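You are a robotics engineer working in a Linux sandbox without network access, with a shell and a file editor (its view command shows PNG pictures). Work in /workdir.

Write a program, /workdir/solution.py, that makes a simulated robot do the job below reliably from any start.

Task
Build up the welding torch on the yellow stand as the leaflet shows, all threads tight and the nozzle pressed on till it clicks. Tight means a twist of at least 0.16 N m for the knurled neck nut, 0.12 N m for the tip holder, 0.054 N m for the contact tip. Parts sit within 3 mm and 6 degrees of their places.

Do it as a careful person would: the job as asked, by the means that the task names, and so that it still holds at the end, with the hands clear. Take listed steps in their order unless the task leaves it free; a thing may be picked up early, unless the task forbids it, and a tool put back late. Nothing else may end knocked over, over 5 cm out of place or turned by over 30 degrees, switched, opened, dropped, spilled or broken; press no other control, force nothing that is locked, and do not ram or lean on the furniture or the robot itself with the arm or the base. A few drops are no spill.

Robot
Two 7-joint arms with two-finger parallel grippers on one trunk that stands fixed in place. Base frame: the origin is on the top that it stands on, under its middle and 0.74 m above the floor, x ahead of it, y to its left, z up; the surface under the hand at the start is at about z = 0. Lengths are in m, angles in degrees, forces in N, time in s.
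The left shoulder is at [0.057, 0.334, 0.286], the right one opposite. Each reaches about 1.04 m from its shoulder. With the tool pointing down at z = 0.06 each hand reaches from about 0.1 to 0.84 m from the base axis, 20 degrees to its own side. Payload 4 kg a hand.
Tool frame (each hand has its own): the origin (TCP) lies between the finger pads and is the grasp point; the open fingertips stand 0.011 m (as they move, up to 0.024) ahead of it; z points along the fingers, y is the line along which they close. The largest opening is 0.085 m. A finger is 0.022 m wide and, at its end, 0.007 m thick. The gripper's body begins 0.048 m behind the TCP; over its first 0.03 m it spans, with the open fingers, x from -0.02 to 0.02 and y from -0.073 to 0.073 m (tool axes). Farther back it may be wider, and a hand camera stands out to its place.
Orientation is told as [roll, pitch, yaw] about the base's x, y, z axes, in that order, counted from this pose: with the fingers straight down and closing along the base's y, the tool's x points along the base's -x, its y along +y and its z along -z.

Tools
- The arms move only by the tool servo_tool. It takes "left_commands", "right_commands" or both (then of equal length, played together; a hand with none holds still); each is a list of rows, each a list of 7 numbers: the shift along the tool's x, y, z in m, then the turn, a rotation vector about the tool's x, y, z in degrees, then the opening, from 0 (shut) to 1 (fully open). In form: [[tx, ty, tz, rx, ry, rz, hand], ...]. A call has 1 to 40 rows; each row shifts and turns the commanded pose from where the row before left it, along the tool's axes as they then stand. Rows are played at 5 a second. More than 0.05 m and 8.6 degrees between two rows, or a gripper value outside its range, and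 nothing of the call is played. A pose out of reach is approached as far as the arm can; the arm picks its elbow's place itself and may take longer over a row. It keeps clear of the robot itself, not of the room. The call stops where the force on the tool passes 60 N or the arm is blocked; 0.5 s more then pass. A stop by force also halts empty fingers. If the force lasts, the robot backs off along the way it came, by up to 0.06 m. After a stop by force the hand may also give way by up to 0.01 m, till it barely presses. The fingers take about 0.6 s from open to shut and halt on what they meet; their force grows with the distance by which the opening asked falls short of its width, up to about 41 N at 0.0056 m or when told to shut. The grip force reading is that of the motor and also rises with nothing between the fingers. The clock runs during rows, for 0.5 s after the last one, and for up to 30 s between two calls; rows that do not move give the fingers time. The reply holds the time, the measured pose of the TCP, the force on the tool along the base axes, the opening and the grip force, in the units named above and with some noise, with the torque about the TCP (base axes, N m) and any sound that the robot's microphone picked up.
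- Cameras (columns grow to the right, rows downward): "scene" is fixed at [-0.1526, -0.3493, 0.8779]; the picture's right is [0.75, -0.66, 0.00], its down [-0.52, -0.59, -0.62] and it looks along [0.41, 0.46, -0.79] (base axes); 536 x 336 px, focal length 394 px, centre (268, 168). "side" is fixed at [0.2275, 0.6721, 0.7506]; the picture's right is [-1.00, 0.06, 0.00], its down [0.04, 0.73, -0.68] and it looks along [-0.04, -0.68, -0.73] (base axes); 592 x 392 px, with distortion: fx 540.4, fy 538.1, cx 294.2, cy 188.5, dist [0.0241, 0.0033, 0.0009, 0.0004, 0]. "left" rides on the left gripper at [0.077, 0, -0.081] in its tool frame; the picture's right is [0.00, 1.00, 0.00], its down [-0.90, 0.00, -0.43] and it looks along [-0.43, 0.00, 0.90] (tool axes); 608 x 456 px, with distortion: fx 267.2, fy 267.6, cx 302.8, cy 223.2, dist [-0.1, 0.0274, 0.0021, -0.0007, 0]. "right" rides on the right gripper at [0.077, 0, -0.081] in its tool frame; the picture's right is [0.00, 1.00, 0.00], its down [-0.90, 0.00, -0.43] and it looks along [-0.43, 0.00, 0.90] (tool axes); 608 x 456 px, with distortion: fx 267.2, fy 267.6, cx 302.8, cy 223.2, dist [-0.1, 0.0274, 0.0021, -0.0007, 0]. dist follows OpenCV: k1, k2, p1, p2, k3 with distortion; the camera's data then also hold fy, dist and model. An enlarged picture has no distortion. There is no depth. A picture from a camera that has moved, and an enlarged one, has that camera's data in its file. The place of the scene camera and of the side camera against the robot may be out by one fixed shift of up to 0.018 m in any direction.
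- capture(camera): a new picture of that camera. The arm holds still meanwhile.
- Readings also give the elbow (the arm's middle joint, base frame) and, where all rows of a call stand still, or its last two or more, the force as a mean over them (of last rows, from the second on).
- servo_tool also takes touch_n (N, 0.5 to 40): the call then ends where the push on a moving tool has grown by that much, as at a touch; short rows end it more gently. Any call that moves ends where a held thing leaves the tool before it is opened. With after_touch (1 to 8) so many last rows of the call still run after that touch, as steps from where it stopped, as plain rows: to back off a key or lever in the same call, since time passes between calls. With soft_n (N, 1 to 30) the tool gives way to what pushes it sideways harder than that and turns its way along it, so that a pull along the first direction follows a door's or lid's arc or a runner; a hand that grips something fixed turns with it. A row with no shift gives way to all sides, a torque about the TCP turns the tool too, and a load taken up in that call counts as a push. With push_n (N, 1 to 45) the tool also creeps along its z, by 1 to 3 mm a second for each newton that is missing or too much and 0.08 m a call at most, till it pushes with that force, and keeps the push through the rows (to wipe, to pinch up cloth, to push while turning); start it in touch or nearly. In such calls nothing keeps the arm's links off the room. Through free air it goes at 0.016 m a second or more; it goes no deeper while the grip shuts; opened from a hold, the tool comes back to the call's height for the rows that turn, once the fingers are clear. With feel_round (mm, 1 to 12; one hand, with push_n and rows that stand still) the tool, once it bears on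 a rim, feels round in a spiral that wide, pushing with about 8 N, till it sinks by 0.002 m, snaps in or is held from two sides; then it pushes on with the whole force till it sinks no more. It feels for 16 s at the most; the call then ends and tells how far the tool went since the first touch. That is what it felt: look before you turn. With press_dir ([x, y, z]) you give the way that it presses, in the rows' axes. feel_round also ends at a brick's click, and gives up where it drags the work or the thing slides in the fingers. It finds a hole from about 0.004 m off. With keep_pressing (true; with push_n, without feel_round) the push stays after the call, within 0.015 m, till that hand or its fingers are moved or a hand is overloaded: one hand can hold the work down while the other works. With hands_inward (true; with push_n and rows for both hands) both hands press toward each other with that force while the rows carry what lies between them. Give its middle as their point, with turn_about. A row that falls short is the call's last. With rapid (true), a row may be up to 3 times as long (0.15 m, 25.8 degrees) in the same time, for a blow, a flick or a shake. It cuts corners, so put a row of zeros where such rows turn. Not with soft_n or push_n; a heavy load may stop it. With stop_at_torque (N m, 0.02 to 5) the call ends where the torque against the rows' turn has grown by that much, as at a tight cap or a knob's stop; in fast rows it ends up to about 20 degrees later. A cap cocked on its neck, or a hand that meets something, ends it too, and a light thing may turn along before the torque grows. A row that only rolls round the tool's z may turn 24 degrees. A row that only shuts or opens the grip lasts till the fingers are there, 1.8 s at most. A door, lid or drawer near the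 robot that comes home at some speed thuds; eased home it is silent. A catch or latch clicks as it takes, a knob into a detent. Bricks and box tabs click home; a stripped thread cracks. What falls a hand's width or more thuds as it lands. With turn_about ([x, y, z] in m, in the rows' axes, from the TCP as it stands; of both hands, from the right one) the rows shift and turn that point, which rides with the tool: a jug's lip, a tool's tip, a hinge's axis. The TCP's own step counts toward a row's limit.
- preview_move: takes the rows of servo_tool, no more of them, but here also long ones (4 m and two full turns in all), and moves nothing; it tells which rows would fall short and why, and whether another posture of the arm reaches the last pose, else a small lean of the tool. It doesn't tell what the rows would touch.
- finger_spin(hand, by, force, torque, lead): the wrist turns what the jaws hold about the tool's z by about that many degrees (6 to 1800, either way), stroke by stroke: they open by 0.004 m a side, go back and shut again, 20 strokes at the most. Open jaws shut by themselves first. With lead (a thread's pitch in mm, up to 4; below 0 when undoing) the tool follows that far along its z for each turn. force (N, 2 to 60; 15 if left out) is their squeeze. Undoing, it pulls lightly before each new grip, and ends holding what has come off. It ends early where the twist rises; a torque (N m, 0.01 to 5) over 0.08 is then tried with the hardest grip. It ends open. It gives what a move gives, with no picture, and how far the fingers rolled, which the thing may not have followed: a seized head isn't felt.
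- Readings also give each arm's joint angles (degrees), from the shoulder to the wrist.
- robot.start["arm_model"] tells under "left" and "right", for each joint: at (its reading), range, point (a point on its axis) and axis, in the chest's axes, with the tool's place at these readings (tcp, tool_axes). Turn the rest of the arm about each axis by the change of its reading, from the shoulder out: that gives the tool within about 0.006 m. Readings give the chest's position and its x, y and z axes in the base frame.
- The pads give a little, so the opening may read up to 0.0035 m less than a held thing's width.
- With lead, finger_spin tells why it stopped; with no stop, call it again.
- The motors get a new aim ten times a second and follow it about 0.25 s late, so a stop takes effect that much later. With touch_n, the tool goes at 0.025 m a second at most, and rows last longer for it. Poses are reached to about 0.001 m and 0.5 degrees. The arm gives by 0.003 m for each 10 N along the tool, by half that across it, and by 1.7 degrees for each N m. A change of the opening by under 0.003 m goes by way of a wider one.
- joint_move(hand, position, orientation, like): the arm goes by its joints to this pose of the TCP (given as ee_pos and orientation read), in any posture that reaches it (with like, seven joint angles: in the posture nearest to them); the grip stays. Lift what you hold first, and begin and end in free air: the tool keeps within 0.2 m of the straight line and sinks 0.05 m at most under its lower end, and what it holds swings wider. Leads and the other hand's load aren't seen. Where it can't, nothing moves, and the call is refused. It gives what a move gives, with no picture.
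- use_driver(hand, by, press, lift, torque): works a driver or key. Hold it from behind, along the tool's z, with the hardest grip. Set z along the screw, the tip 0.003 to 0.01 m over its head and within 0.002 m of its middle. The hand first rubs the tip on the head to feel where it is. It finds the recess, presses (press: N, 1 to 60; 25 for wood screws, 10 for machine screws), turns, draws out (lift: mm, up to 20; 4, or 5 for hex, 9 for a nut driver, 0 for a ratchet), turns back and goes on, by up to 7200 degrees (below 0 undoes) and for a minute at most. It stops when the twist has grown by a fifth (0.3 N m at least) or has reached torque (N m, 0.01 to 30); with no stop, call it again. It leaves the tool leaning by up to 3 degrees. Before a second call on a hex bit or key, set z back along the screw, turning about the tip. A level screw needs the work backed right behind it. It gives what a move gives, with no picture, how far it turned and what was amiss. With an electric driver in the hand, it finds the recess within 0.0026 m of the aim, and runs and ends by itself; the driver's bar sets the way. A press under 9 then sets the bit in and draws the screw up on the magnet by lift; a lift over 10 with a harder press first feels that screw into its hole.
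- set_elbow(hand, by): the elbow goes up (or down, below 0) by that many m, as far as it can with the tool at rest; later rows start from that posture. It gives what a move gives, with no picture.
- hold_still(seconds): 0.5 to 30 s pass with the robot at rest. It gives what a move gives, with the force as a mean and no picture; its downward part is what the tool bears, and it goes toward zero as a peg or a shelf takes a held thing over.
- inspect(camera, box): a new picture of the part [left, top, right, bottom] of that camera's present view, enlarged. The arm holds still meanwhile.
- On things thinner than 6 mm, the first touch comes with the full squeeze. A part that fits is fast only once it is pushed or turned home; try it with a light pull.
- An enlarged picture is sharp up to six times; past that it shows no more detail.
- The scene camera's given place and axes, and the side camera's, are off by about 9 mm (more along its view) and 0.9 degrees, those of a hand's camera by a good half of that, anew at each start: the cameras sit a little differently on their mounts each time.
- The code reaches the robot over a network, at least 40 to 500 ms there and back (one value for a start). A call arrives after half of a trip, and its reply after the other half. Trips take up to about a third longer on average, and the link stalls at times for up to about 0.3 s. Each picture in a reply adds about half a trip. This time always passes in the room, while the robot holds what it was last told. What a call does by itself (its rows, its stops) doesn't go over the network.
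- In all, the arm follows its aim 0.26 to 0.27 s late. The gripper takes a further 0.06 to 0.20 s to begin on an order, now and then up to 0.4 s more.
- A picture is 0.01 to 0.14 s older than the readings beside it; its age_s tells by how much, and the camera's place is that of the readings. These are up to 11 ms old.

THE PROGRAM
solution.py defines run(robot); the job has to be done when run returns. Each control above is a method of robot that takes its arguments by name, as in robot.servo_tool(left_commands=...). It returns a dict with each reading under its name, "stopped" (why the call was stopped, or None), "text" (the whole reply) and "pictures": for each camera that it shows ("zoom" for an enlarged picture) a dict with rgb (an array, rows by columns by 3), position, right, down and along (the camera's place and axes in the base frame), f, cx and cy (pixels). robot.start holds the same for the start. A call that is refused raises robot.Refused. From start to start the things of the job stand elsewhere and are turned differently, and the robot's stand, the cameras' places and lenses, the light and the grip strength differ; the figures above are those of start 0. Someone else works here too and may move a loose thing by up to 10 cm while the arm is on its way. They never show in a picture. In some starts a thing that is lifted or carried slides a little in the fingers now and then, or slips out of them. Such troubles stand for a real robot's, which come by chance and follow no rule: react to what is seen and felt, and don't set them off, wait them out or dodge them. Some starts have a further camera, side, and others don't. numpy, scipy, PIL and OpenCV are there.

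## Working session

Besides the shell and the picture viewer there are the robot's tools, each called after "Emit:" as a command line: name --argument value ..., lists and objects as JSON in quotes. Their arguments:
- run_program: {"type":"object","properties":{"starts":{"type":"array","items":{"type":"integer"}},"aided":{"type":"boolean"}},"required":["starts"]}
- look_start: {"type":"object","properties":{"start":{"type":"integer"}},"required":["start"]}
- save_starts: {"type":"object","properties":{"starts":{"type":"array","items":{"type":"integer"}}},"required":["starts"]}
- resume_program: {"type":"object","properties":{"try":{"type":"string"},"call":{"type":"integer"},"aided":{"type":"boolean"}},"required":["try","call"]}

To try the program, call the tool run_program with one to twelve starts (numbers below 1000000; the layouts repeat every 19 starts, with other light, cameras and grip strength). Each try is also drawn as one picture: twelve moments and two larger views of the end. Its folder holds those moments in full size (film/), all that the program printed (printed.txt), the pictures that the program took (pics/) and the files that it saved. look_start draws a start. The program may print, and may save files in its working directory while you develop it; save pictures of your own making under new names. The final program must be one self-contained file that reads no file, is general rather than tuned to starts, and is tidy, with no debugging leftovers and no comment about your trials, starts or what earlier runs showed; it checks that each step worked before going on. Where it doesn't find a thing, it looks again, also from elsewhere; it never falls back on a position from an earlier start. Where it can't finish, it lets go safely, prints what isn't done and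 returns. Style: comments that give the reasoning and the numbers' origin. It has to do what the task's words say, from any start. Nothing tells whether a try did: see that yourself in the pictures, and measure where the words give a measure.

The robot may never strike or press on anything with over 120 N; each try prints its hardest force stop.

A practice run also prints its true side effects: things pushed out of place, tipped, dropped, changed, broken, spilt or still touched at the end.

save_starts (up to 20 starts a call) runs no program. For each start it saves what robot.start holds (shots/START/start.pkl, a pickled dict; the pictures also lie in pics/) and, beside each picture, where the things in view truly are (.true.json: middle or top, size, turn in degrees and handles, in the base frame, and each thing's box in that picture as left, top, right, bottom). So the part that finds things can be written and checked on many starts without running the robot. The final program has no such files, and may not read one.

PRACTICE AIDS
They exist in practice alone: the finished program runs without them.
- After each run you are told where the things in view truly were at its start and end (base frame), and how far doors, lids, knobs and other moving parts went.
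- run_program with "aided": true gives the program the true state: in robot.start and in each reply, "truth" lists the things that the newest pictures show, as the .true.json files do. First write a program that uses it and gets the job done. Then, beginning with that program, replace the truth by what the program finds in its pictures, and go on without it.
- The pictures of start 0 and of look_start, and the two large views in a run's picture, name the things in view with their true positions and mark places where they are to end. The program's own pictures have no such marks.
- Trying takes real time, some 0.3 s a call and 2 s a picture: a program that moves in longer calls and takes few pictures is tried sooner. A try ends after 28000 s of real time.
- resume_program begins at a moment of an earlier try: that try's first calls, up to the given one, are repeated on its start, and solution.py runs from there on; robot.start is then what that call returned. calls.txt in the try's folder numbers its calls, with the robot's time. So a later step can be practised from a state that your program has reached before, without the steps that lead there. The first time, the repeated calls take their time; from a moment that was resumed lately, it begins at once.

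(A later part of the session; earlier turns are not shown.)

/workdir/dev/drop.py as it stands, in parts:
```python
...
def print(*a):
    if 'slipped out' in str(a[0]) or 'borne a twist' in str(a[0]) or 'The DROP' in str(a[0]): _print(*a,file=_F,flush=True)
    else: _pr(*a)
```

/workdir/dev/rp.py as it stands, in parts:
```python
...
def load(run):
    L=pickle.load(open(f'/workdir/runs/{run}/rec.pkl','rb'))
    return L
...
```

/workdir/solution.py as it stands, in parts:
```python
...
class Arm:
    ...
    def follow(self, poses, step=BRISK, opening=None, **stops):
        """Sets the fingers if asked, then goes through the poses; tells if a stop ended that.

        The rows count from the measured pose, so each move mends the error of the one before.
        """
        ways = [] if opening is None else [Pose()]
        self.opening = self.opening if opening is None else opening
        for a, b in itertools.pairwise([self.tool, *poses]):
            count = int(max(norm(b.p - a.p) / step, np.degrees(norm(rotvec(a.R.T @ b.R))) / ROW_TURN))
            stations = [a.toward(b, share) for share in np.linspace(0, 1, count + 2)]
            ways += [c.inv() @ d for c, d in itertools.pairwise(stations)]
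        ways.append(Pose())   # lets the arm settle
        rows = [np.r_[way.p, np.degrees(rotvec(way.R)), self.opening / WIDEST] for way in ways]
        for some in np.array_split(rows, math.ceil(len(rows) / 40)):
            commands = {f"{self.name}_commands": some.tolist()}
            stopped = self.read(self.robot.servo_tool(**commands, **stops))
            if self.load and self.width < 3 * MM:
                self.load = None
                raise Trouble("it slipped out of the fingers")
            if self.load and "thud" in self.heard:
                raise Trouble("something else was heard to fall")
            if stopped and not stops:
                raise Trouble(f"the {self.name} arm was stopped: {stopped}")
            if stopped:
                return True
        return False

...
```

```bash
cd /workdir; cp solution.py dev/final_v1.py; cd runs; ls 042_start1017/pics | grep png | tail -150 | tr '\n' ' '; sed -n '270,330p' 042_start1017/calls.txt | tr '\n' ';'; echo; ls 042_start1016/pics | grep png | tail -44 | tr '\n' ' '; sed -n '365,480p' 042_start1016/calls.txt | sed 's/servo_tool/s/' | tr '\n' ';'
```

```text
393_zoom.png 394_zoom.png 396_right.png 397_zoom.png 398_zoom.png 403_left.png 404_zoom.png 406_left.png 407_zoom.png 412_right.png 413_zoom.png 414_zoom.png 417_right.png 420_right.png 425_zoom.png 426_zoom.png 429_zoom.png 430_zoom.png 434_zoom.png 435_zoom.png 436_zoom.png 437_zoom.png 438_zoom.png 439_zoom.png 443_left.png 444_right.png 445_scene.png 446_side.png 447_zoom.png 448_zoom.png 449_zoom.png 450_zoom.png 451_zoom.png 452_zoom.png 453_zoom.png 454_zoom.png 456_right.png 457_zoom.png 458_zoom.png 462_left.png 463_zoom.png 465_left.png 471_right.png 475_right.png 476_zoom.png 477_zoom.png 481_left.png 482_zoom.png 483_zoom.png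 485_left.png 486_zoom.png 487_zoom.png 488_zoom.png 493_right.png 494_zoom.png 495_zoom.png 497_right.png 498_zoom.png 502_left.png 503_zoom.png 505_left.png 506_zoom.png 511_right.png 512_zoom.png 515_right.png 516_zoom.png 517_zoom.png 521_left.png 522_zoom.png 523_zoom.png 524_zoom.png 526_left.png 527_zoom.png 532_right.png 533_zoom.png 536_right.png 537_zoom.png 538_zoom.png 539_zoom.png 543_zoom.png 544_zoom.png 546_zoom.png 547_zoom.png 548_zoom.png 549_zoom.png 550_zoom.png 551_zoom.png 555_left.png 556_right.png 557_scene.png 558_side.png 559_zoom.png 560_zoom.png 561_zoom.png 562_zoom.png 563_zoom.png 564_zoom.png 565_zoom.png 566_zoom.png 568_right.png 569_zoom.png 570_zoom.png 574_left.png 576_left.png 581_right.png 583_right.png 584_zoom.png 586_zoom.png 590_left.png 591_zoom.png 592_zoom.png 594_left.png 595_zoom.png 596_zoom.png 597_zoom.png 598_zoom.png 603_right.png 604_zoom.png 605_zoom.png 607_right.png 612_left.png 614_left.png 615_zoom.png 616_zoom.png 620_right.png 621_zoom.png 622_zoom.png 623_zoom.png 625_right.png 626_zoom.png 630_left.png 631_zoom.png 632_zoom.png 634_left.png 635_zoom.png 641_right.png 644_right.png 648_left.png 650_left.png 651_zoom.png 656_right.png 657_zoom.png 659_right.png 660_zoom.png 661_zoom.png 666_left.png 667_zoom.png 668_zoom.png 672_right.png 673_zoom.png 270 661.8 s servo_tool;271 663.2 s servo_tool;272 667.1 s servo_tool;273 668.3 s servo_tool;274 670.5 s servo_tool;275 670.6 s inspect;276 670.7 s inspect;277 684.5 s servo_tool;278 684.5 s inspect;279 688.6 s servo_tool;280 689.8 s servo_tool;281 691.2 s servo_tool;282 693.4 s servo_tool;283 698.9 s servo_tool;284 700.3 s servo_tool;285 700.4 s inspect;286 700.5 s inspect;287 708.2 s servo_tool;288 708.3 s inspect;289 708.4 s inspect;290 709.2 s inspect;291 709.3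 s inspect;292 710.1 s inspect;293 710.2 s inspect;294 712.9 s servo_tool;295 715.5 s joint_move;296 717.1 s servo_tool;297 717.2 s capture;298 717.3 s capture;299 717.4 s capture;300 717.5 s capture;301 717.7 s inspect;302 718.1 s inspect;303 718.5 s inspect;304 718.9 s inspect;305 719.6 s inspect;306 722.3 s inspect;307 725.8 s inspect;308 729.6 s inspect;309 735.3 s servo_tool;310 735.4 s capture;311 735.6 s inspect;312 739.0 s inspect;313 745.0 s servo_tool;314 748.2 s joint_move;315 753.4 s servo_tool;316 753.5 s capture;317 753.6 s inspect;318 754.2 s inspect;319 757.5 s inspect;320 763.8 s servo_tool;321 763.9 s capture;322 764.0 s inspect;323 770.2 s servo_tool;324 772.3 s joint_move;325 778.2 s servo_tool;326 778.2 s capture;327 780.6 s set_elbow;328 784.6 s servo_tool;329 784.7 s capture;330 784.8 s inspect;
325_zoom.png 327_zoom.png 328_zoom.png 336_zoom.png 337_zoom.png 357_zoom.png 358_zoom.png 399_zoom.png 400_zoom.png 402_zoom.png 408_zoom.png 409_zoom.png 411_zoom.png 412_zoom.png 421_zoom.png 422_zoom.png 428_zoom.png 429_zoom.png 437_zoom.png 438_zoom.png 446_zoom.png 447_zoom.png 455_zoom.png 456_zoom.png 462_zoom.png 463_zoom.png 470_zoom.png 471_zoom.png 478_zoom.png 479_zoom.png 481_zoom.png 482_zoom.png 491_zoom.png 492_zoom.png 498_zoom.png 499_zoom.png 505_zoom.png 506_zoom.png 514_zoom.png 515_zoom.png 527_zoom.png 528_zoom.png 534_zoom.png 535_zoom.png 365 1067.0 s s;366 1069.6 s s;367 1070.1 s inspect;368 1070.8 s inspect;369 1073.3 s s;370 1076.3 s s;371 1081.7 s s;372 1084.4 s s;373 1086.3 s s;374 1086.8 s inspect;375 1087.5 s inspect;376 1090.0 s s;377 1093.3 s s;378 1098.2 s s;379 1101.3 s s;380 1104.3 s s;381 1105.7 s s;382 1108.3 s s;383 1108.8 s inspect;384 1109.4 s inspect;385 1125.8 s s;386 1131.6 s s;387 1133.3 s s;388 1135.2 s s;389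 1137.8 s s;390 1139.6 s s;391 1140.1 s inspect;392 1140.8 s inspect;393 1143.7 s s;394 1148.1 s s;395 1150.0 s s;396 1155.5 s s;397 1158.5 s s;398 1160.8 s s;399 1163.3 s s;400 1163.8 s inspect;401 1164.6 s inspect;402 1167.3 s s;403 1170.6 s s;404 1175.2 s s;405 1177.7 s s;406 1180.1 s s;407 1180.6 s inspect;408 1181.3 s inspect;409 1183.9 s s;410 1187.4 s s;411 1192.1 s s;412 1194.8 s s;413 1196.8 s s;414 1197.3 s inspect;415 1198.0 s inspect;416 1218.0 s s;417 1223.8 s s;418 1225.6 s s;419 1227.3 s s;420 1230.0 s s;421 1231.6 s s;422 1232.1 s inspect;423 1232.9 s inspect;424 1235.5 s s;425 1236.0 s inspect;426 1236.7 s inspect;427 1239.3 s s;428 1243.8 s s;429 1245.6 s s;430 1251.1 s s;431 1254.2 s s;432 1256.3 s s;433 1258.9 s s;434 1259.4 s inspect;435 1260.1 s inspect;436 1262.7 s s;437 1265.6 s s;438 1270.6 s s;439 1273.2 s s;440 1275.2 s s;441 1275.7 s inspect;442 1276.5 s inspect;443 1279.0 s s;444 1282.4 s s;445 1287.2 s s;446 1289.8 s s;447 1291.9 s s;448 1292.4 s inspect;449 1293.1 s inspect;450 1314.0 s s;451 1319.6 s s;452 1321.6 s s;453 1323.2 s s;454 1325.8 s s;455 1329.4 s s;456 1330.0 s inspect;457 1330.7 s inspect;458 1333.5 s s;459 1338.0 s s;460 1339.9 s s;461 1342.1 s s;462 1345.1 s s;463 1347.1 s s;464 1348.7 s s;465 1351.6 s s;466 1354.6 s s;467 1356.6 s s;468 1359.2 s s;469 1359.8 s inspect;470 1360.6 s inspect;471 1363.4 s s;472 1366.4 s s;473 1372.5 s s;474 1375.1 s s;475 1377.3 s s;476 1377.8 s inspect;477 1378.5 s inspect;478 1383.4 s s;479 1387.5 s joint_move;
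```

View /workdir/runs/042_start1017/film.png

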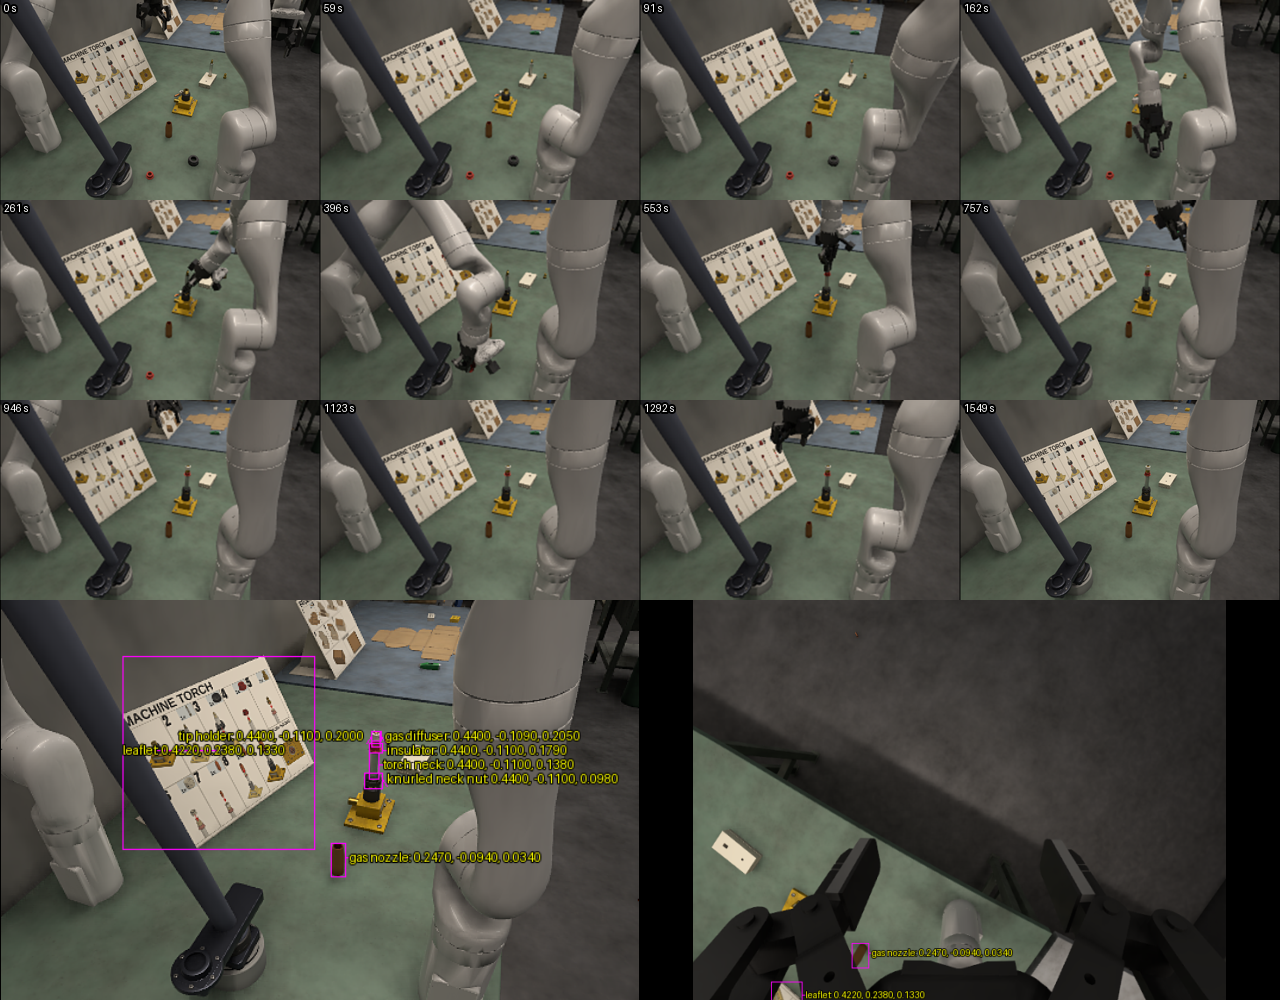

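```bash
cd /workdir/dev; export OMP_NUM_THREADS=1; python - <<'P'
import cv2,numpy as np
ns=[411,412,421,422,428,429,437,438,455,456,462,463,470,471,491,492,498,499,505,506,527,528,534,535]
ims=[]
for n in ns:
    im=cv2.imread(f'/workdir/runs/042_start1016/pics/{n}_zoom.png'); im=cv2.resize(im,(260,260),interpolation=cv2.INTER_AREA); cv2.putText(im,str(n),(4,16),0,.55,(0,255,255),1); ims.append(im)
cv2.imwrite('m.png',np.vstack([np.hstack(ims[i:i+6]) for i in range(0,24,6)]))
P
cat > a5.py <<'P'
import pickle,glob,sys,numpy as np
for d in sorted(glob.glob('/workdir/runs/'+sys.argv[1]+'_start*/rec.pkl')):
    L=pickle.load(open(d,'rb'))
    for i,(n,k,r) in enumerate(L):
        if k.get('push_n')==11:
            h='left' if 'left_commands' in k else 'right'
            a=L[i-1][2]; T={}
            for j in range(i,min(i+6,len(L))):
                for t in L[j][2].get('truth',[]): T[t['name']]=t
            T0={}
            for j in range(i):
                if isinstance(L[j][2],dict):
                    for t in L[j][2].get('truth',[]): T0[t['name']]=t
            c=np.array(T0['torch neck']['centre'])*(1,1,0)
            f=lambda t:((np.array(t['centre'])-c)*1e3).round().astype(int).tolist() if t else None
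            print(d.split('/')[3],h[0],'d',((np.array(r[h+'_ee_pos'])-a[h+'_ee_pos'])*1e3).round(1),'F0',a[h+'_wrist_force'],'F',r[h+'_wrist_force'],'lean',round(np.degrees(np.arccos(k['press_dir'][2]))),'noz0',f(T0.get('gas nozzle'))[:2],'noz',f(T.get('gas nozzle')),'ins0',f(T0.get('insulator'))[:2],'dif0',f(T0.get('gas diffuser'))[:2])
P
python a5.py '03[3-8]'
```

```text
033_start113 r d [ 0.7  0.  -6.9] F0 [-0.2, 0.6, -0.8] F [-0.6, -1.5, 10.3] lean 10 noz0 [0, 0] noz [0, 0, 213] ins0 [0, 1] dif0 [0, 0]
033_start115 r d [ 0.6 -0.1 -7.3] F0 [0.0, 1.2, -2.1] F [0.8, -0.7, 9.9] lean 0 noz0 [0, 0] noz [0, 0, 213] ins0 [0, 0] dif0 [0, 0]
033_start116 l d [ 0.8 -0.6 -7. ] F0 [1.0, -0.4, -0.6] F [-0.2, 1.6, 10.0] lean 0 noz0 [1, 1] noz [1, 0, 213] ins0 [0, 0] dif0 [0, 0]
033_start118 r d [-0.1  1.2 -7.6] F0 [-0.5, -0.3, -1.7] F [-1.3, -0.1, 10.0] lean 10 noz0 [0, -1] noz [0, 0, 213] ins0 [0, 0] dif0 [1, -1]
033_start119 r d [ 0.4 -0.7 -1.7] F0 [0.7, -0.8, -1.8] F [-0.7, -0.2, 10.7] lean 1 noz0 [1, 1] noz [2, 0, 219] ins0 [0, 0] dif0 [0, 1]
033_start120 r d [ 0.5  0.4 -7.6] F0 [1.2, -0.7, -2.0] F [-0.4, 2.1, 11.3] lean 20 noz0 [0, -1] noz [0, 0, 213] ins0 [0, -1] dif0 [0, -1]
033_start121 r d [ 1.1  0.2 -6.6] F0 [-0.2, -0.3, -2.5] F [0.3, -0.3, 8.7] lean 0 noz0 [-1, 0] noz [0, 0, 214] ins0 [0, -1] dif0 [0, -1]
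033_start122 r d [ 0.1  0.1 -7.2] F0 [0.3, 0.2, -0.6] F [-0.5, 0.4, 8.1] lean 60 noz0 [1, 1] noz [0, 1, 213] ins0 [1, 0] dif0 [1, 0]
033_start123 r d [ 1.3  0.5 -0.6] F0 [1.1, 0.5, 0.4] F [-1.1, -0.8, 11.3] lean 10 noz0 [-2, -1] noz [-1, -2, 219] ins0 [0, 0] dif0 [-1, 0]
033_start124 l d [ 0.  -0.7 -6.3] F0 [-0.5, -0.6, -1.4] F [-1.4, 2.4, 8.6] lean 0 noz0 [0, -1] noz [-1, 0, 213] ins0 [0, 0] dif0 [0, 0]
033_start126 r d [ 0.6  1.2 -7.5] F0 [-0.1, -0.7, -1.6] F [-0.8, -0.2, 10.1] lean 1 noz0 [-1, 0] noz [0, 1, 213] ins0 [0, 0] dif0 [0, 0]
035_start127 l d [-0.3 -0.2 -0.3] F0 [-0.9, 0.2, 0.9] F [0.0, 0.2, 8.6] lean 0 noz0 [0, -1] noz [0, -2, 219] ins0 [0, 0] dif0 [0, 0]
035_start128 l d [ 0.1  0.1 -0.2] F0 [0.5, -0.5, 1.0] F [-0.2, -0.2, 11.2] lean 10 noz0 [-2, 1] noz [-2, 1, 219] ins0 [0, 0] dif0 [0, 0]
035_start129 r d [-0.5  0.9 -7.1] F0 [0.7, 0.0, -1.7] F [0.3, -1.1, 9.4] lean 0 noz0 [0, 0] noz [0, 0, 213] ins0 [-1, 0] dif0 [0, 0]
035_start130 r d [ 0.1  0.4 -6.6] F0 [0.1, -0.1, -2.2] F [-1.3, -0.6, 9.5] lean 1 noz0 [1, -1] noz [0, 0, 213] ins0 [0, 0] dif0 [0, 0]
035_start131 l d [ 0.4 -0.4 -6.8] F0 [0.4, 0.6, -2.0] F [-0.7, 0.9, 9.0] lean 0 noz0 [0, -1] noz [0, 0, 213] ins0 [0, 0] dif0 [0, 0]
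035_start132 r d [ 1.4  0.3 -1. ] F0 [0.6, 1.0, -1.7] F [-1.0, -1.7, 10.8] lean 10 noz0 [-1, 0] noz [-2, 0, 219] ins0 [0, 0] dif0 [0, 0]
035_start133 r d [ 0.2  0.3 -7.3] F0 [0.4, 0.1, -0.6] F [-1.0, 0.3, 10.1] lean 10 noz0 [0, -1] noz [0, 0, 213] ins0 [0, 0] dif0 [0, 0]
035_start134 r d [ 0.3  0.6 -7.1] F0 [-0.2, 0.7, -0.7] F [-0.1, -1.4, 10.6] lean 0 noz0 [0, 0] noz [1, 0, 213] ins0 [0, 0] dif0 [0, 0]
035_start135 l d [ 0.4 -0.2 -6.7] F0 [0.5, -0.4, -1.1] F [-0.7, 1.5, 8.4] lean 0 noz0 [0, 0] noz [0, 0, 213] ins0 [0, 0] dif0 [0, 0]
035_start136 r d [-0.1  0.7 -1.8] F0 [0.1, 0.5, -1.4] F [-0.9, 0.1, 8.8] lean 0 noz0 [0, 1] noz [0, 2, 219] ins0 [0, 0] dif0 [0, 0]
035_start137 r d [-0.4  0.2 -7.1] F0 [-0.6, 0.3, -0.1] F [-1.3, 0.2, 10.1] lean 10 noz0 [0, 0] noz [-1, 0, 213] ins0 [0, 0] dif0 [1, -1]
035_start138 r d [ 0.3  0.  -0.8] F0 [-0.8, 0.2, -1.7] F [0.1, -0.8, 11.7] lean 0 noz0 [1, 0] noz [2, 0, 219] ins0 [0, 0] dif0 [0, 0]
037_start140 l d [ 0.9  0.2 -7.4] F0 [-0.6, 0.2, -2.8] F [-0.1, 0.1, 10.0] lean 50 noz0 [-1, 0] noz [0, 0, 213] ins0 [-1, 1] dif0 [-1, 0]
037_start142 l d [ 0.6 -0.6 -7.3] F0 [0.1, -0.3, -1.3] F [-1.2, 0.4, 9.5] lean 50 noz0 [0, 1] noz [1, 1, 213] ins0 [0, 0] dif0 [0, 1]
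037_start143 l d [-0.4 -0.2 -0.5] F0 [-0.4, -0.1, 0.1] F [-1.4, 0.2, 11.2] lean 50 noz0 [2, 0] noz [2, 0, 219] ins0 [0, 0] dif0 [1, 0]
037_start144 l d [ 1.  0. -1.] F0 [0.3, 0.2, 0.5] F [-0.6, 0.5, 11.6] lean 80 noz0 [1, 1] noz [2, 1, 219] ins0 [1, 0] dif0 [1, 0]
037_start145 r d [ 0.7  0.7 -0.9] F0 [0.5, 0.7, -2.4] F [-1.2, -0.2, 9.2] lean 0 noz0 [1, -1] noz [2, 0, 219] ins0 [0, -1] dif0 [0, -1]
037_start146 l d [ 0.2  0.4 -1.5] F0 [-0.6, 1.7, 6.3] F [-0.7, 1.6, 9.7] lean 0 noz0 [-1, 0] noz [-1, 1, 213] ins0 [0, 0] dif0 [0, -1]
037_start147 l d [-0.6 -0.4 -6.6] F0 [-0.5, 0.0, -0.9] F [-1.3, 0.6, 10.1] lean 9 noz0 [2, 0] noz [1, -1, 213] ins0 [0, 0] dif0 [0, 0]
037_start150 l d [ 0.3  0.4 -7.4] F0 [-0.2, 0.4, 0.2] F [-0.2, 0.9, 10.0] lean 1 noz0 [0, -1] noz [0, 0, 213] ins0 [0, 0] dif0 [0, -1]
037_start152 r d [-0.1  0.3 -7.2] F0 [0.0, 1.1, -1.3] F [-1.0, -0.1, 8.7] lean 10 noz0 [1, 0] noz [1, 0, 213] ins0 [0, 0] dif0 [0, 0]
038_start127 r d [-0.1  0.7 -1.1] F0 [0.4, -0.7, -1.6] F [-0.2, 1.3, 9.6] lean 49 noz0 [1, -1] noz [2, 0, 219] ins0 [-1, -1] dif0 [0, -1]
038_start142 r d [ 0.1 -0.1 -6.9] F0 [0.3, -0.3, -1.3] F [-1.2, -0.7, 10.2] lean 10 noz0 [0, 0] noz [0, 0, 213] ins0 [0, 0] dif0 [-1, 0]
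038_start148 r d [ 0.3 -0.1 -7.2] F0 [-0.2, -0.5, -2.1] F [0.5, -1.3, 10.1] lean 61 noz0 [1, 0] noz [1, 0, 213] ins0 [0, 0] dif0 [0, 0]
038_start149 r d [ 0.4  0.7 -7.2] F0 [0.3, 0.1, -2.8] F [-0.2, -0.4, 10.1] lean 0 noz0 [-1, 0] noz [0, 0, 213] ins0 [-1, 0] dif0 [0, 0]
038_start151 r d [-0.3  0.2 -0.5] F0 [0.1, 1.4, 0.6] F [-1.4, 0.3, 10.1] lean 60 noz0 [1, 2] noz [0, 2, 219] ins0 [0, 0] dif0 [0, 0]
038_start153 l d [ 0.4 -0.5 -6.4] F0 [-0.2, -0.9, 4.8] F [0.3, -0.5, 10.1] lean 60 noz0 [2, 2] noz [1, 1, 213] ins0 [1, 0] dif0 [1, 1]
038_start154 r d [ 0.  -0.2 -7.4] F0 [-0.3, -0.4, -0.8] F [-1.9, -0.4, 7.6] lean 80 noz0 [1, 0] noz [-1, 0, 213] ins0 [1, 0] dif0 [0, 0]
038_start155 r d [-0.1  0.4 -7.2] F0 [0.8, -0.6, -1.0] F [-0.3, -1.6, 10.7] lean 1 noz0 [0, 0] noz [0, 0, 213] ins0 [0, -1] dif0 [0, 0]
038_start156 r d [ 0.  -0.6 -7.1] F0 [0.3, -1.0, -1.7] F [-0.1, -1.6, 10.6] lean 11 noz0 [0, 1] noz [0, 0, 213] ins0 [0, 0] dif0 [0, 1]
038_start157 r d [-0.1  1.4 -6.9] F0 [-0.3, 0.9, -1.1] F [-0.8, -0.8, 9.3] lean 0 noz0 [0, -1] noz [0, 0, 213] ins0 [0, -1] dif0 [0, -1]
```

View /workdir/dev/m.png

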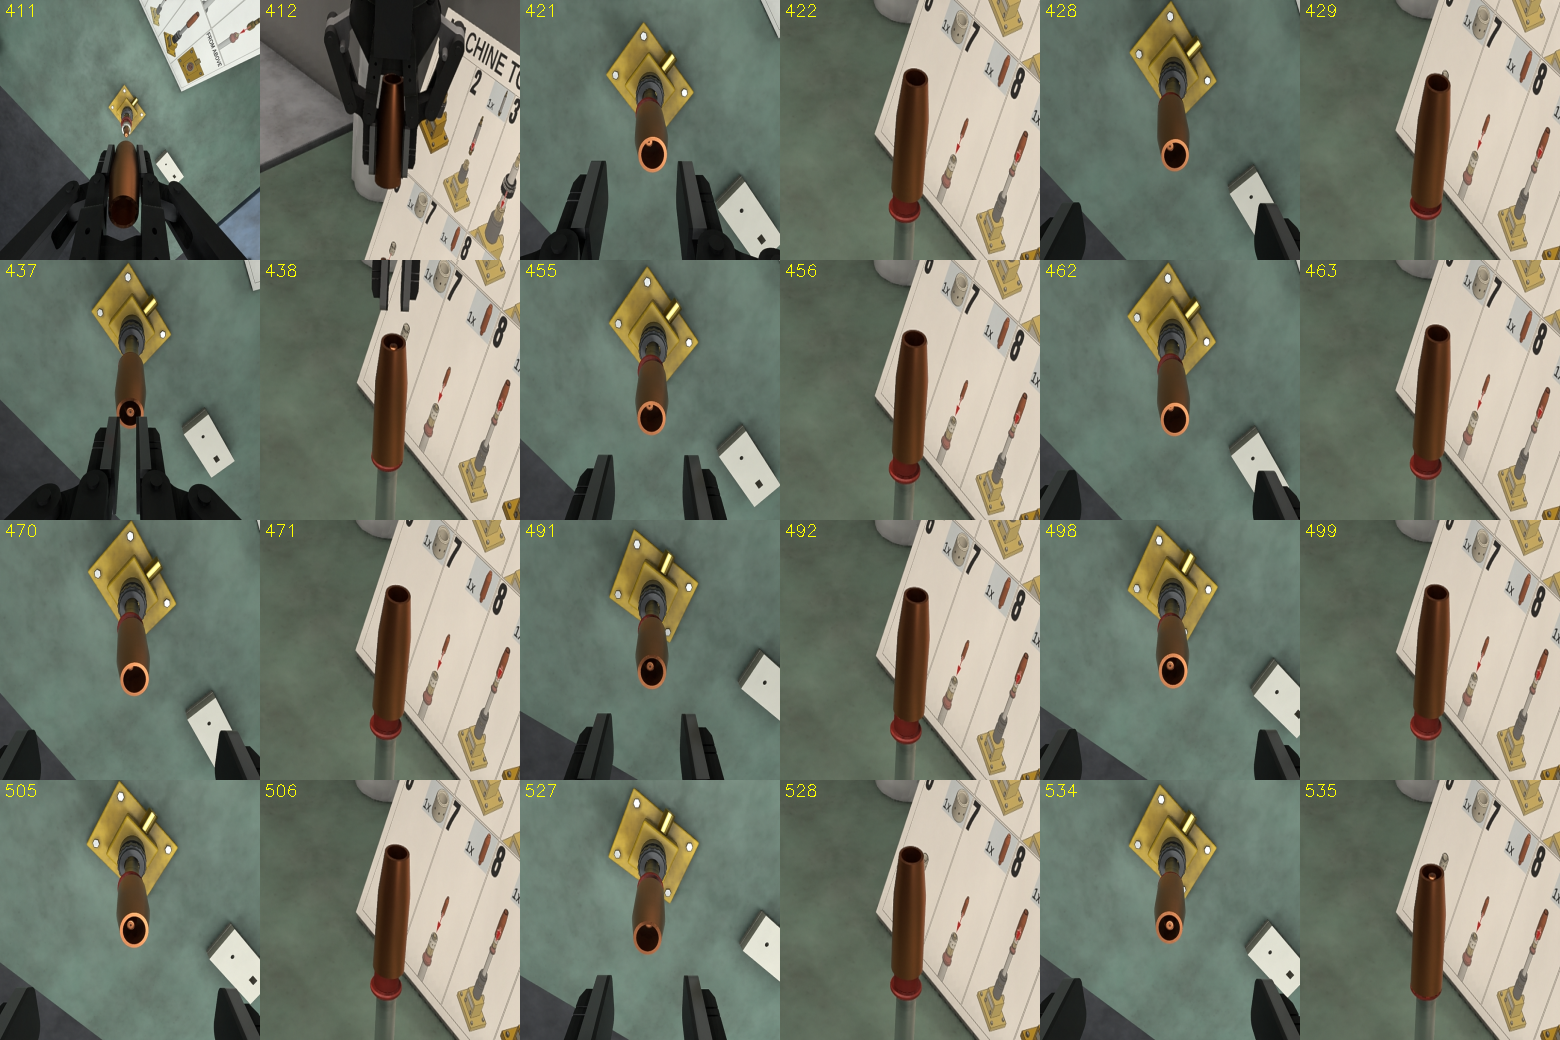

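```bash
cd /workdir/dev; cat src/40_body.py; sed -n 1,185p src/70_plan.py
```

```text
# ---------------------------------------------------------------- the robot's body
# Links are those of robot.start["arm_model"]; outlines were measured in pictures of the robot.

UPPER_ARM, FOREARM, HAND = 0.4208, 0.3143, 0.3096
SHOULDERS = {"left": np.array([0.06, 0.33, 0.2858]), "right": np.array([0.06, -0.33, 0.2858])}
SIGHT = Pose((0.077, 0, -0.081)).turned("y", -25.5).turned("z", 90)   # a hand camera, on its tool

# A posture has the elbow straight up, which leaves six angles: azimuth, shoulder, elbow,
# forearm roll, wrist and hand roll. These bounds keep clear of the joints' ends and of the
# stretched elbow and wrist, where the robot would swing its elbow aside.
LOWEST = np.array([-140, -45, 22, -140, 14, -155])
HIGHEST = np.array([140, 110, 140, 140, 111, 155])

UPPER_ARM_SHAPE = Shape([lathe((62, -50), (62, 470), sides=12)], spacing=25)
FOREARM_SHAPE = Shape([lathe((58, -45), (50, 355), sides=12)], spacing=25)
WRIST_SHAPE = Shape([lathe((39, -105), (39, -240), sides=12), lathe((39, -240), (52, -345), sides=12),
                     slab(12, 18, -126, -84) + (-44, 0, 0),      # cable box
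                     slab(24, 46, -174, -143) + (56, 0, 0)],     # the arm's own sensor head
                    spacing=10)
PALM = prism(14, (-18, -49), (18, -49), (44, -87), (38, -105), (-38, -105), (-44, -87))
CAMERA_SHAPE = Shape([np.vstack([slab(19, 22, -112, -73) + (81, 0, 0),
                                 slab(2, 15, -135, -110) + (38, 0, 0)])], spacing=10)
ARM_BASE_SHAPE = Shape([lathe((56, 0), (56, 240), sides=12), lathe((66, 225), (66, 340), sides=12)],
                       spacing=15)
POLE = Solid(Shape([lathe((52, 0), (52, 40), (40, 85), sides=12), slab(92, 30, 80, 112) + (-22, 0, 0),
                    np.vstack([ring(24, 110, 12), ring(30, 1100, 12) + (-260, 0, 0)])], spacing=15))
ARM_BASES = {name: Solid(ARM_BASE_SHAPE, Pose(at * (1, 1, 0))) for name, at in SHOULDERS.items()}
TRUNK = [POLE, *ARM_BASES.values()]


def fingertips(opening):
    """How far the fingertips stand ahead of the TCP; they swing on links of 57 mm."""
    return np.sqrt(0.0571 ** 2 - (opening / 2 - 0.0049) ** 2) - 0.0325


@cache
def gripper(opening_mm):
    """The shapes of the fingers and of their links with the palm, in the tool frame."""
    y, z = opening_mm / 2, fingertips(opening_mm * MM) / MM
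    fingers = [prism(11, (y, z), (y + 7, z), (y + 7, z - 38), (y, z - 38)),
               prism(7.5, (y + 7, z - 6), (y + 13.5, z - 7), (y + 13.5, z - 38), (y + 7, z - 38))]
    links = [prism(14, (y + 2, z - 38), (y + 15, z - 38), (y + 32, z - 47),
                   (73, -80), (70, -92), (8, -90)),
             prism(20, (y + 2, z - 60), (y + 15, z - 60), (21, -87), (8, -87))]
    fingers, links = ([body * (1, side, 1) for body in bodies for side in (1, -1)]
                      for bodies in (fingers, links))
    return Shape(fingers, spacing=3), Shape(links + [PALM], spacing=6)


def forward(shoulder, posture):
    """The elbow's place and the tool's pose in a posture."""
    upper = Pose(shoulder).turned("z", posture[0]).turned("y", posture[1])
    fore = Pose(upper(UP * UPPER_ARM), upper.R).turned("y", posture[2])
    hand = Pose(fore(UP * FOREARM), fore.R).turned("z", posture[3]).turned("y", posture[4])
    return fore.p, Pose(hand(UP * HAND), hand.R).turned("z", posture[5] + 180)


def inverse(shoulder, tool):
    """The posture that puts the tool there (bounds aside), or None if it is too far."""
    wrist = tool(-UP * HAND) - shoulder
    bend = (wrist @ wrist - UPPER_ARM ** 2 - FOREARM ** 2) / (2 * UPPER_ARM * FOREARM)
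    if abs(bend) >= 1:
        return None
    elbow = np.arccos(bend)
    raised = np.arctan2(FOREARM * np.sin(elbow), UPPER_ARM + FOREARM * bend)
    arm = [heading(wrist), slope(wrist) - np.degrees(raised), np.degrees(elbow)]
    R = (turn("z", arm[0]) @ turn("y", arm[1] + arm[2])).T @ tool.R
    return np.array(arm + [heading(R[:, 2]), slope(R[:, 2]), heading(R[2] * (1, -1, 0))])


def link(shape, start, end):
    return Solid(shape, Pose(start).turned("z", heading(end - start)).turned("y", slope(end - start)))


def hand_shapes(opening):
    return [*gripper(round(opening / MM)), WRIST_SHAPE, CAMERA_SHAPE]


def limbs(shoulder, elbow, tool, opening):
    """The solids of an arm: fingers, links, wrist, camera, forearm and upper arm."""
    return [Solid(shape, tool) for shape in hand_shapes(opening)] + [
        link(FOREARM_SHAPE, elbow, tool(-UP * HAND)), link(UPPER_ARM_SHAPE, shoulder, elbow)]



# ---------------------------------------------------------------- planning

# The gaps that fingers, links, wrist, camera, forearm, upper arm and load (as it is, and after a
# slide) need, and those that leave no doubt. They grow with how loosely each place is known.
NEEDED = np.array([1.2, 4, 5, 5, 15, 15, 0, -12]) * MM
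WANTED = np.array([4.5, 20, 20, 20, 50, 50, 5, 0]) * MM
ON_THE_WAY = 0.02   # added for brisk moves, which cut corners
GAPE = 0.01         # how much wider than a part the fingers open


def cheapest(trials):
    """The least cost and its trial's result. A trial is a generator that yields its costs.

    Only the trial that is cheapest so far, or nearly, is carried on, so most are hardly begun.
    """
    heap = [(0, number, trial) for number, trial in enumerate(trials)]
    while heap:
        cost, number, trial = heapq.heappop(heap)
        try:
            cost += next(trial)
            while heap and cost < heap[0][0] * 1.2:
                cost += next(trial)
        except StopIteration as end:
            return cost, end.value
        if cost < np.inf:
            heapq.heappush(heap, (cost, number, trial))
    return np.inf, None


@cache
def grips(part, band, overhang=False, by_foot=False):
    """The ways to hold the part across its y axis, as costs and tool poses in its frame.

    With overhang, the pad may reach past the band's lower end. By the foot, all is upside down.
    """
    tip, palm, found = fingertips(band.width), Shape([PALM], spacing=6), []
    pad = np.array([(x, 0, z) for x in (-0.011, 0.011) for z in (tip - 0.038, tip)])
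    axis = np.outer(np.arange(band.low, band.high, 0.25 * MM), UP)
    flip = Pose(UP * (band.low + band.high)).turned("y", 180) if by_foot else Pose()
    levels = (-15, -7) * overhang + (0, 2, 5, 9, 13, 22, 32, 48)
    for lean, above, beyond in itertools.product(range(-130, 131, 10), levels, (3.5, 7, 11, 14, 17)):
        # The pad ends so many mm above the band's lower end, and so many beyond the part's axis.
        R = FINGERS_DOWN @ turn("y", lean)
        ahead, corners = 1 if lean <= 0 else -1, pad @ R.T
        grip = Pose([ahead * (beyond * MM - (ahead * corners[:, 0]).max()), 0,
                     band.low + above * MM - corners[:, 2].min()], R)
        # The pad has to bear on a good length of the part even if the hand is 2 mm off.
        lines = grip.inv()(axis + np.array([[[-2 * MM, 0, 0]], [[2 * MM, 0, 0]]]))
        borne = np.all((lines > pad[0]) & (lines < pad[-1]) | [False, True, False], axis=2)
        length = borne.sum(axis=1).min() * 0.25 * MM
        gap = min(Solid(shape, flip @ grip).gap(Solid(part.shape), 0.02)
                  for shape in (palm, CAMERA_SHAPE))
        if length > 2.9 * MM and gap > 0.008:
            off_centre = abs(lines[borne][:, 0].mean()) / 0.011
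            found.append((0.3 + (lean / 30) ** 2 + np.log(min(band.high - band.low, 0.04) / length)
                          + 0.5 * off_centre + max(0.01 * above, -0.2 * above), flip @ grip))
    return found


class Room:
    """The room that one arm has while the other waits aside; one thing may be left out."""

    def __init__(self, arm, bench, but=None):
        other = next(each for each in bench.arms if each is not arm)
        waiting = limbs(other.shoulder, *forward(other.shoulder, other.aside), other.opening)
        self.arm, self.obstacles = arm, bench.solids(but) + waiting + [bench.wall()]
        self.lows = np.array([solid.low for solid in self.obstacles])
        self.highs = np.array([solid.high for solid in self.obstacles])
        self.own_base = np.array([solid is ARM_BASES[arm.name] for solid in self.obstacles])
        # Till some part is found, the hand keeps above the tallest: the neck in its block.
        self.floor = 0 if any(part.pose for part in bench.parts) else 0.125
        self.now = inverse(arm.shoulder, arm.tool)

    def posture(self, tool):
        posture = inverse(self.arm.shoulder, tool)
        if posture is not None and np.all((posture > LOWEST) & (posture < HIGHEST)):
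            return posture
        return None

    def strain(self, posture, opening, load=None, spare=0):
        """0 for an easy posture, about 1 for each limit that it comes near, infinite past one."""
        if posture is None:
            return np.inf
        slack = np.minimum(posture - LOWEST, HIGHEST - posture)
        cost = np.sum(np.clip(1 - slack / 12, 0, 1) ** 2)
        elbow, tool = forward(self.arm.shoulder, posture)
        solids = limbs(self.arm.shoulder, elbow, tool, opening)
        if load:
            drops = (0, slide(load)) if spare >= ON_THE_WAY else (0,)
            solids += [Solid(load.shape, (tool @ load.pose).moved(-UP * drop)) for drop in drops]
        for solid, needed, wanted in zip(solids, NEEDED + spare, WANTED + spare):
            gap = min(wanted, solid.pose(solid.shape.corners)[:, 2].min() - self.floor)
            near = np.all((self.lows < solid.high + gap) & (self.highs > solid.low - gap), axis=1)
            if solid.shape is UPPER_ARM_SHAPE:
                near &= ~self.own_base
            for index in np.flatnonzero(near):
                gap = solid.gap(self.obstacles[index], gap) if gap >= needed else gap
            if gap < needed:
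                return np.inf
            cost += ((wanted - gap) / (wanted - needed)) ** 2
        return cost

    def visit(self, tool, opening, lift, way=UP):
        """A trial of coming to that pose in a straight line, from lift away."""
        posture = self.posture(tool)
        yield np.inf if posture is None else 0.05 + norm(posture - self.now) / 600
        yield self.strain(posture, opening)
        heights = np.arange(lift, 0, -0.012)
        for height in heights:
            yield self.strain(self.posture(tool.moved(way * height)), opening) / len(heights)
        return tool

    def stations(self, a, b, pace=1):
        """Postures from a to b, a row apart."""
        start, end = (forward(self.arm.shoulder, posture)[1] for posture in (a, b))
        count = int(max(norm(end.p - start.p) / (0.8 * BRISK), norm(b - a) / 7) / pace)
        return np.linspace(a, b, count + 2)[1:]

    def is_free(self, a, b, spare):
        return all(self.strain(posture, self.arm.opening, self.arm.load, spare) < np.inf
                   for posture in self.stations(a, b))

    def headroom(self):
        """How far straight up the tool best goes from where it is; 0.1 m is worth one near limit."""
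        arm, costs = self.arm, {}
        for height in np.arange(0, 0.3 - arm.tool.p[2], 0.02):
            posture = self.posture(arm.tool.moved(UP * height))
            if posture is None and height:
                break
            costs[height] = min(self.strain(posture, arm.opening, arm.load), 99) - 10 * height
        return min(costs, key=costs.get, default=0)

    def ladder(self, tool):
        """Ever freer postures over that pose: up as far as it goes, then drawn in."""
        arm, rungs = self.arm, [inverse(self.arm.shoulder, tool)]
        while len(rungs) < 9 and self.posture(tool := tool.moved(UP * 0.04)) is not None:
            # Only where the way straight up is barred does it slant, toward the most room.
            if not self.is_free(rungs[-1], self.posture(tool), 0):
                tool = min((tool.moved(shift) for shift in ring(0.025, 0, 8)),
                           key=lambda each: self.strain(self.posture(each), arm.opening, arm.load))
                if self.posture(tool) is None or not self.is_free(rungs[-1], self.posture(tool), 0):
                    break
            rungs.append(self.posture(tool))
        drawn_in = np.r_[rungs[-1][0], DRAWN_IN, rungs[-1][5]]
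        while True:
            # All joints go at once or, where that is barred, the first one that is free to.
            step = unit(drawn_in - rungs[-1]) * min(25, norm(drawn_in - rungs[-1]))
            for some in (step, *np.diag(step)):
                if norm(some) > 2 and self.is_free(rungs[-1], rungs[-1] + some, ON_THE_WAY / 4):
                    rungs.append(rungs[-1] + some)
                    break
            else:
                return rungs

    def route(self, tool):
        """The poses on the way to that one: up one ladder, across by the joints, down another."""
        up, down = self.ladder(self.arm.tool), self.ladder(tool)
        for spare, pace in ((ON_THE_WAY, 1), (ON_THE_WAY / 3, 0.5), (0, 0.3)):
            starts, ends = ([k for k, rung in enumerate(rungs) if self.is_free(rung, rung, spare)]
                            for rungs in (up, down))
            for i, j in sorted(itertools.product(starts, ends), key=sum):
                if self.is_free(up[i], down[j], spare):
                    # Each corner is named twice, for a pause that keeps it from being cut.
                    corners = up[:i + 1] + [up[i], down[j]] + down[j::-1]
                    legs = [self.stations(a, b, pace) for a, b in itertools.pairwise(corners)]
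                    return [forward(self.arm.shoulder, posture)[1] for posture in np.vstack(legs)]
        raise Trouble(f"there is no free way for the {self.arm.name} arm")

    def viewpoint(self, point, distance, slant, bearing, spread):
        """A pose whose camera looks at the point, from about that slant and bearing; or None."""
        def trial(turned, slanted):
            yield 0.1 + abs(turned) / (2 * spread) + abs(slanted) / 60
            lean = slope(SIGHT.axis) - slant - slanted
            R = turn("z", bearing + turned) @ FINGERS_DOWN @ turn("y", lean)
            tool = Pose(point - R @ SIGHT(UP * distance), R)
            yield self.strain(self.posture(tool), self.arm.opening, spare=ON_THE_WAY)
            yield 3 - 3 * unscreened(point + ring(0.01, 0, 8), tool(SIGHT.p), screens).mean()
            return tool

        screens = [solid for solid in self.obstacles if solid.distance(point) > 0]
        options = itertools.product(range(-spread, spread + 1, 15), range(-30, 31, 10))
        return cheapest(itertools.starmap(trial, options))[1]
```

```bash
cd /workdir/dev; cat rp.py; python - <<'P'
import json,glob,re
for f in sorted(glob.glob('/workdir/runs/042_start1017/pics/*.json')):
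    n=int(re.findall(r'(\d+)_',f.split('/')[-1])[0])
    if n>335 and ('left' in f or 'right' in f):
        j=json.load(open(f)); print(f.split('/')[-1][:-5],[round(x,2) for x in j['position']],[round(x,2) for x in j['along']],end=' | ')
P
echo; sed -n '360,385p;470,495p' ../runs/042_start1017/calls.txt | sed 's/servo_tool/s/' | tr '\n' ';'
```

```text
"""Helpers to read a recorded run."""
from u import *
def load(run):
    L=pickle.load(open(f'/workdir/runs/{run}/rec.pkl','rb'))
    return L
def dec(r):
    r=dict(r); r['pictures']={c:{**p,'rgb':cv2.imdecode(p['rgb'],1)} for c,p in r.get('pictures',{}).items()}; return r
def pic(L,i):
    return list(dec(L[i][2])['pictures'].values())[0]
import re,sol
from sol import *
class Run:
    def __init__(s,name):
        s.L=load(name); s.start=dec(s.L[0][2]); s.txt=''.join(open(f).read() for f in glob.glob(f'/workdir/runs/{name}/[lp]*.txt'))
        s.arms={n:Arm(s,n) for n in('left','right')}; s.bench=Bench(s,list(s.arms.values())); s.cams={c.name:c for c in s.bench.cameras}
        num=lambda t:np.array([float(x) for x in t.split()])
        m=re.search(r'CAL \[(.*?)\] (\S+)',s.txt)
        if m: s.bench.stand.pose=Pose(num(m[1])).turned('z',float(m[2]))
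        for n,a,b in re.findall(r'\n    (left|right|scene|side) \[(.*?)\] \[(.*?)\]',s.txt):
            s.cams[n].mount=Pose(num(a)*MM,rotation(np.radians(num(b)))); s.cams[n].calibrated=True
        s.parts={p.name.split()[-1]:p for p in s.bench.parts}
    def at(s,i):
        for n,k,r in s.L[:i+1]:
            if isinstance(r,dict) and 'left_ee_pos' in r:
                last=r
        for a in s.arms.values(): a.read(last)
    def view(s,i):
        s.at(i); return View(pic(s.L,i),s.cams[s.L[i][1]['camera']])
    def truth(s,i,name):
        for n,k,r in s.L[i::-1]:
            for t in (r.get('truth',[]) if isinstance(r,dict) else []):
                if t['name'].split()[-1]==name: return {a:b for a,b in t.items() if a not in('box','size','name')}
    def calls(s,a,b):
        for i in range(a,b):
            n,k,r=s.L[i]; h=k.get('hand') or ('left' if 'left_commands' in k else 'right')
            print(i,n[:7],{x[:7]:(y if 'commands' not in x else len(y)) for x,y in k.items() if x not in('position','orientation','like')},*([r['time'],r[h+'_ee_pos'],r[h+'_orientation'],r[h+'_wrist_force'],r[h+'_torque'],r[h+'_width'],r['stopped'] and r['stopped'][:30],r.get('heard','')] if isinstance(r,dict) and 'left_ee_pos' in r else []))
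    def place_all(s,i):
        for th in (s.bench.leaflet,s.bench.block,*s.bench.parts):
            t=s.truth(i,th.name.split()[-1]); th.pose=None
            if t and t['tilt']<20: th.pose=Pose([*t['centre'][:2],t['foot_top_z'][0]]).turned('z',t['yaw'])
342_left [0.44, 0.28, 0.59] [-0.09, 0.01, -1.0] | 343_right [0.44, -0.28, 0.59] [-0.1, -0.01, -1.0] | 355_right [0.5, -0.24, 0.44] [-0.17, -0.04, -0.98] | 361_left [0.42, -0.25, 0.45] [-0.0, -0.0, -1.0] | 367_left [0.11, -0.18, 0.44] [0.02, -0.17, -0.99] | 372_right [0.22, -0.13, 0.42] [-0.22, -0.27, -0.94] | 375_right [0.47, 0.11, 0.44] [-0.12, -0.13, -0.98] | 383_left [0.48, -0.0, 0.44] [-0.14, 0.11, -0.98] | 386_left [0.67, -0.2, 0.44] [0.13, -0.11, -0.98] | 392_right [0.8, -0.24, 0.44] [-0.18, -0.02, -0.98] | 396_right [0.13, 0.12, 0.44] [-0.03, -0.17, -0.98] | 403_left [0.16, -0.1, 0.42] [-0.08, 0.34, -0.94] | 406_left [0.72, 0.05, 0.45] [-0.0, 0.0, -1.0] | 412_right [0.72, 0.05, 0.45] [0.0, 0.0, -1.0] | 417_right [0.87, -0.26, 0.42] [0.34, 0.02, -0.94] | 420_right [-0.18, -0.25, 0.45] [-0.0, 0.0, -1.0] | 443_left [0.44, 0.28, 0.59] [-0.1, 0.01, -1.0] | 444_right [0.44, -0.28, 0.59] [-0.09, -0.02, -1.0] | 456_right [0.3, -0.32, 0.44] [-0.17, -0.0, -0.98] | 462_left [0.23, -0.32, 0.45] [0.0, -0.0, -1.0] | 465_left [-0.0, -0.18, 0.42] [-0.16, -0.31, -0.94] | 471_right [-0.06, -0.1, 0.39] [-0.03, -0.5, -0.86] | 475_right [0.6, -0.32, 0.44] [-0.17, -0.0, -0.99] | 481_left [0.48, -0.26, 0.44] [0.1, -0.14, -0.99] | 485_left [0.26, -0.09, 0.45] [-0.07, 0.16, -0.98] | 493_right [0.26, 0.05, 0.44] [-0.09, -0.16, -0.98] | 497_right [0.83, -0.32, 0.45] [-0.0, -0.0, -1.0] | 502_left [0.71, -0.22, 0.42] [0.26, -0.22, -0.94] | 505_left [0.14, -0.1, 0.39] [-0.47, 0.18, -0.87] | 511_right [0.11, -0.16, 0.39] [-0.4, 0.3, -0.87] |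 515_right [0.59, 0.02, 0.44] [-0.15, -0.1, -0.98] | 521_left [0.59, -0.07, 0.44] [-0.14, 0.1, -0.99] | 526_left [0.76, 0.01, 0.44] [0.15, -0.07, -0.99] | 532_right [0.75, -0.05, 0.44] [0.16, 0.07, -0.99] | 536_right [0.23, 0.28, 0.45] [-0.0, -0.0, -1.0] | 555_left [0.44, 0.28, 0.59] [-0.1, 0.01, -1.0] | 556_right [0.44, -0.28, 0.59] [-0.1, -0.01, -0.99] | 568_right [0.28, 0.26, 0.45] [0.0, 0.0, -1.0] | 574_left [0.32, 0.19, 0.44] [-0.08, 0.15, -0.98] | 576_left [0.16, 0.04, 0.35] [-0.41, 0.5, -0.77] | 581_right [-0.01, 0.19, 0.44] [-0.03, 0.17, -0.98] | 583_right [0.33, 0.03, 0.44] [-0.1, -0.14, -0.98] | 590_left [0.32, -0.1, 0.44] [-0.09, 0.15, -0.98] | 594_left [0.66, 0.26, 0.44] [-0.17, 0.02, -0.99] | 603_right [0.53, 0.21, 0.44] [0.11, 0.13, -0.99] | 607_right [0.13, 0.0, 0.42] [-0.33, -0.09, -0.94] | 612_left [0.09, -0.14, 0.43] [-0.25, 0.23, -0.94] | 614_left [0.65, -0.08, 0.44] [-0.15, 0.1, -0.98] | 620_right [0.65, 0.0, 0.44] [-0.15, -0.09, -0.98] | 625_right [0.36, -0.34, 0.44] [-0.18, 0.0, -0.98] | 630_left [0.28, -0.34, 0.45] [-0.0, 0.0, -1.0] | 634_left [0.8, 0.27, 0.44] [0.17, -0.01, -0.99] | 641_right [0.75, 0.18, 0.42] [0.28, 0.2, -0.94] | 644_right [-0.09, -0.12, 0.39] [0.16, -0.47, -0.87] | 648_left [0.09, -0.07, 0.35] [-0.24, -0.59, -0.77] | 650_left [0.81, -0.0, 0.44] [0.15, -0.07, -0.99] | 656_right [0.81, -0.06, 0.45] [0.16, 0.06, -0.99] | 659_right [0.66, -0.33, 0.44] [-0.17, -0.0, -0.99] | 666_left [0.53, -0.27, 0.44] [0.1, -0.14, -0.99] | 672_right [0.8, -0.33, 0.44] [0.17, 0.0, -0.99] | 
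360 873.6 s s;361 876.0 s joint_move;362 881.2 s s;363 886.0 s s;364 886.0 s capture;365 886.2 s inspect;366 889.9 s inspect;367 896.2 s s;368 896.3 s capture;369 905.0 s s;370 913.2 s s;371 913.3 s capture;372 918.5 s s;373 922.8 s joint_move;374 928.9 s s;375 929.7 s s;376 929.8 s inspect;377 929.9 s inspect;378 931.4 s s;379 932.7 s s;380 932.8 s inspect;381 933.0 s inspect;382 939.7 s s;383 945.7 s s;384 945.8 s inspect;385 946.0 s inspect;470 1157.2 s inspect;471 1160.5 s inspect;472 1166.1 s s;473 1166.1 s capture;474 1166.3 s inspect;475 1171.4 s s;476 1173.9 s joint_move;477 1182.5 s s;478 1182.6 s capture;479 1182.8 s inspect;480 1190.7 s s;481 1195.7 s s;482 1195.8 s capture;483 1195.9 s inspect;484 1196.8 s inspect;485 1197.6 s inspect;486 1199.9 s s;487 1205.4 s joint_move;488 1208.7 s s;489 1208.8 s inspect;490 1208.9 s inspect;491 1215.0 s s;492 1215.1 s inspect;493 1215.2 s inspect;494 1216.0 s inspect;495 1216.1 s inspect;
```

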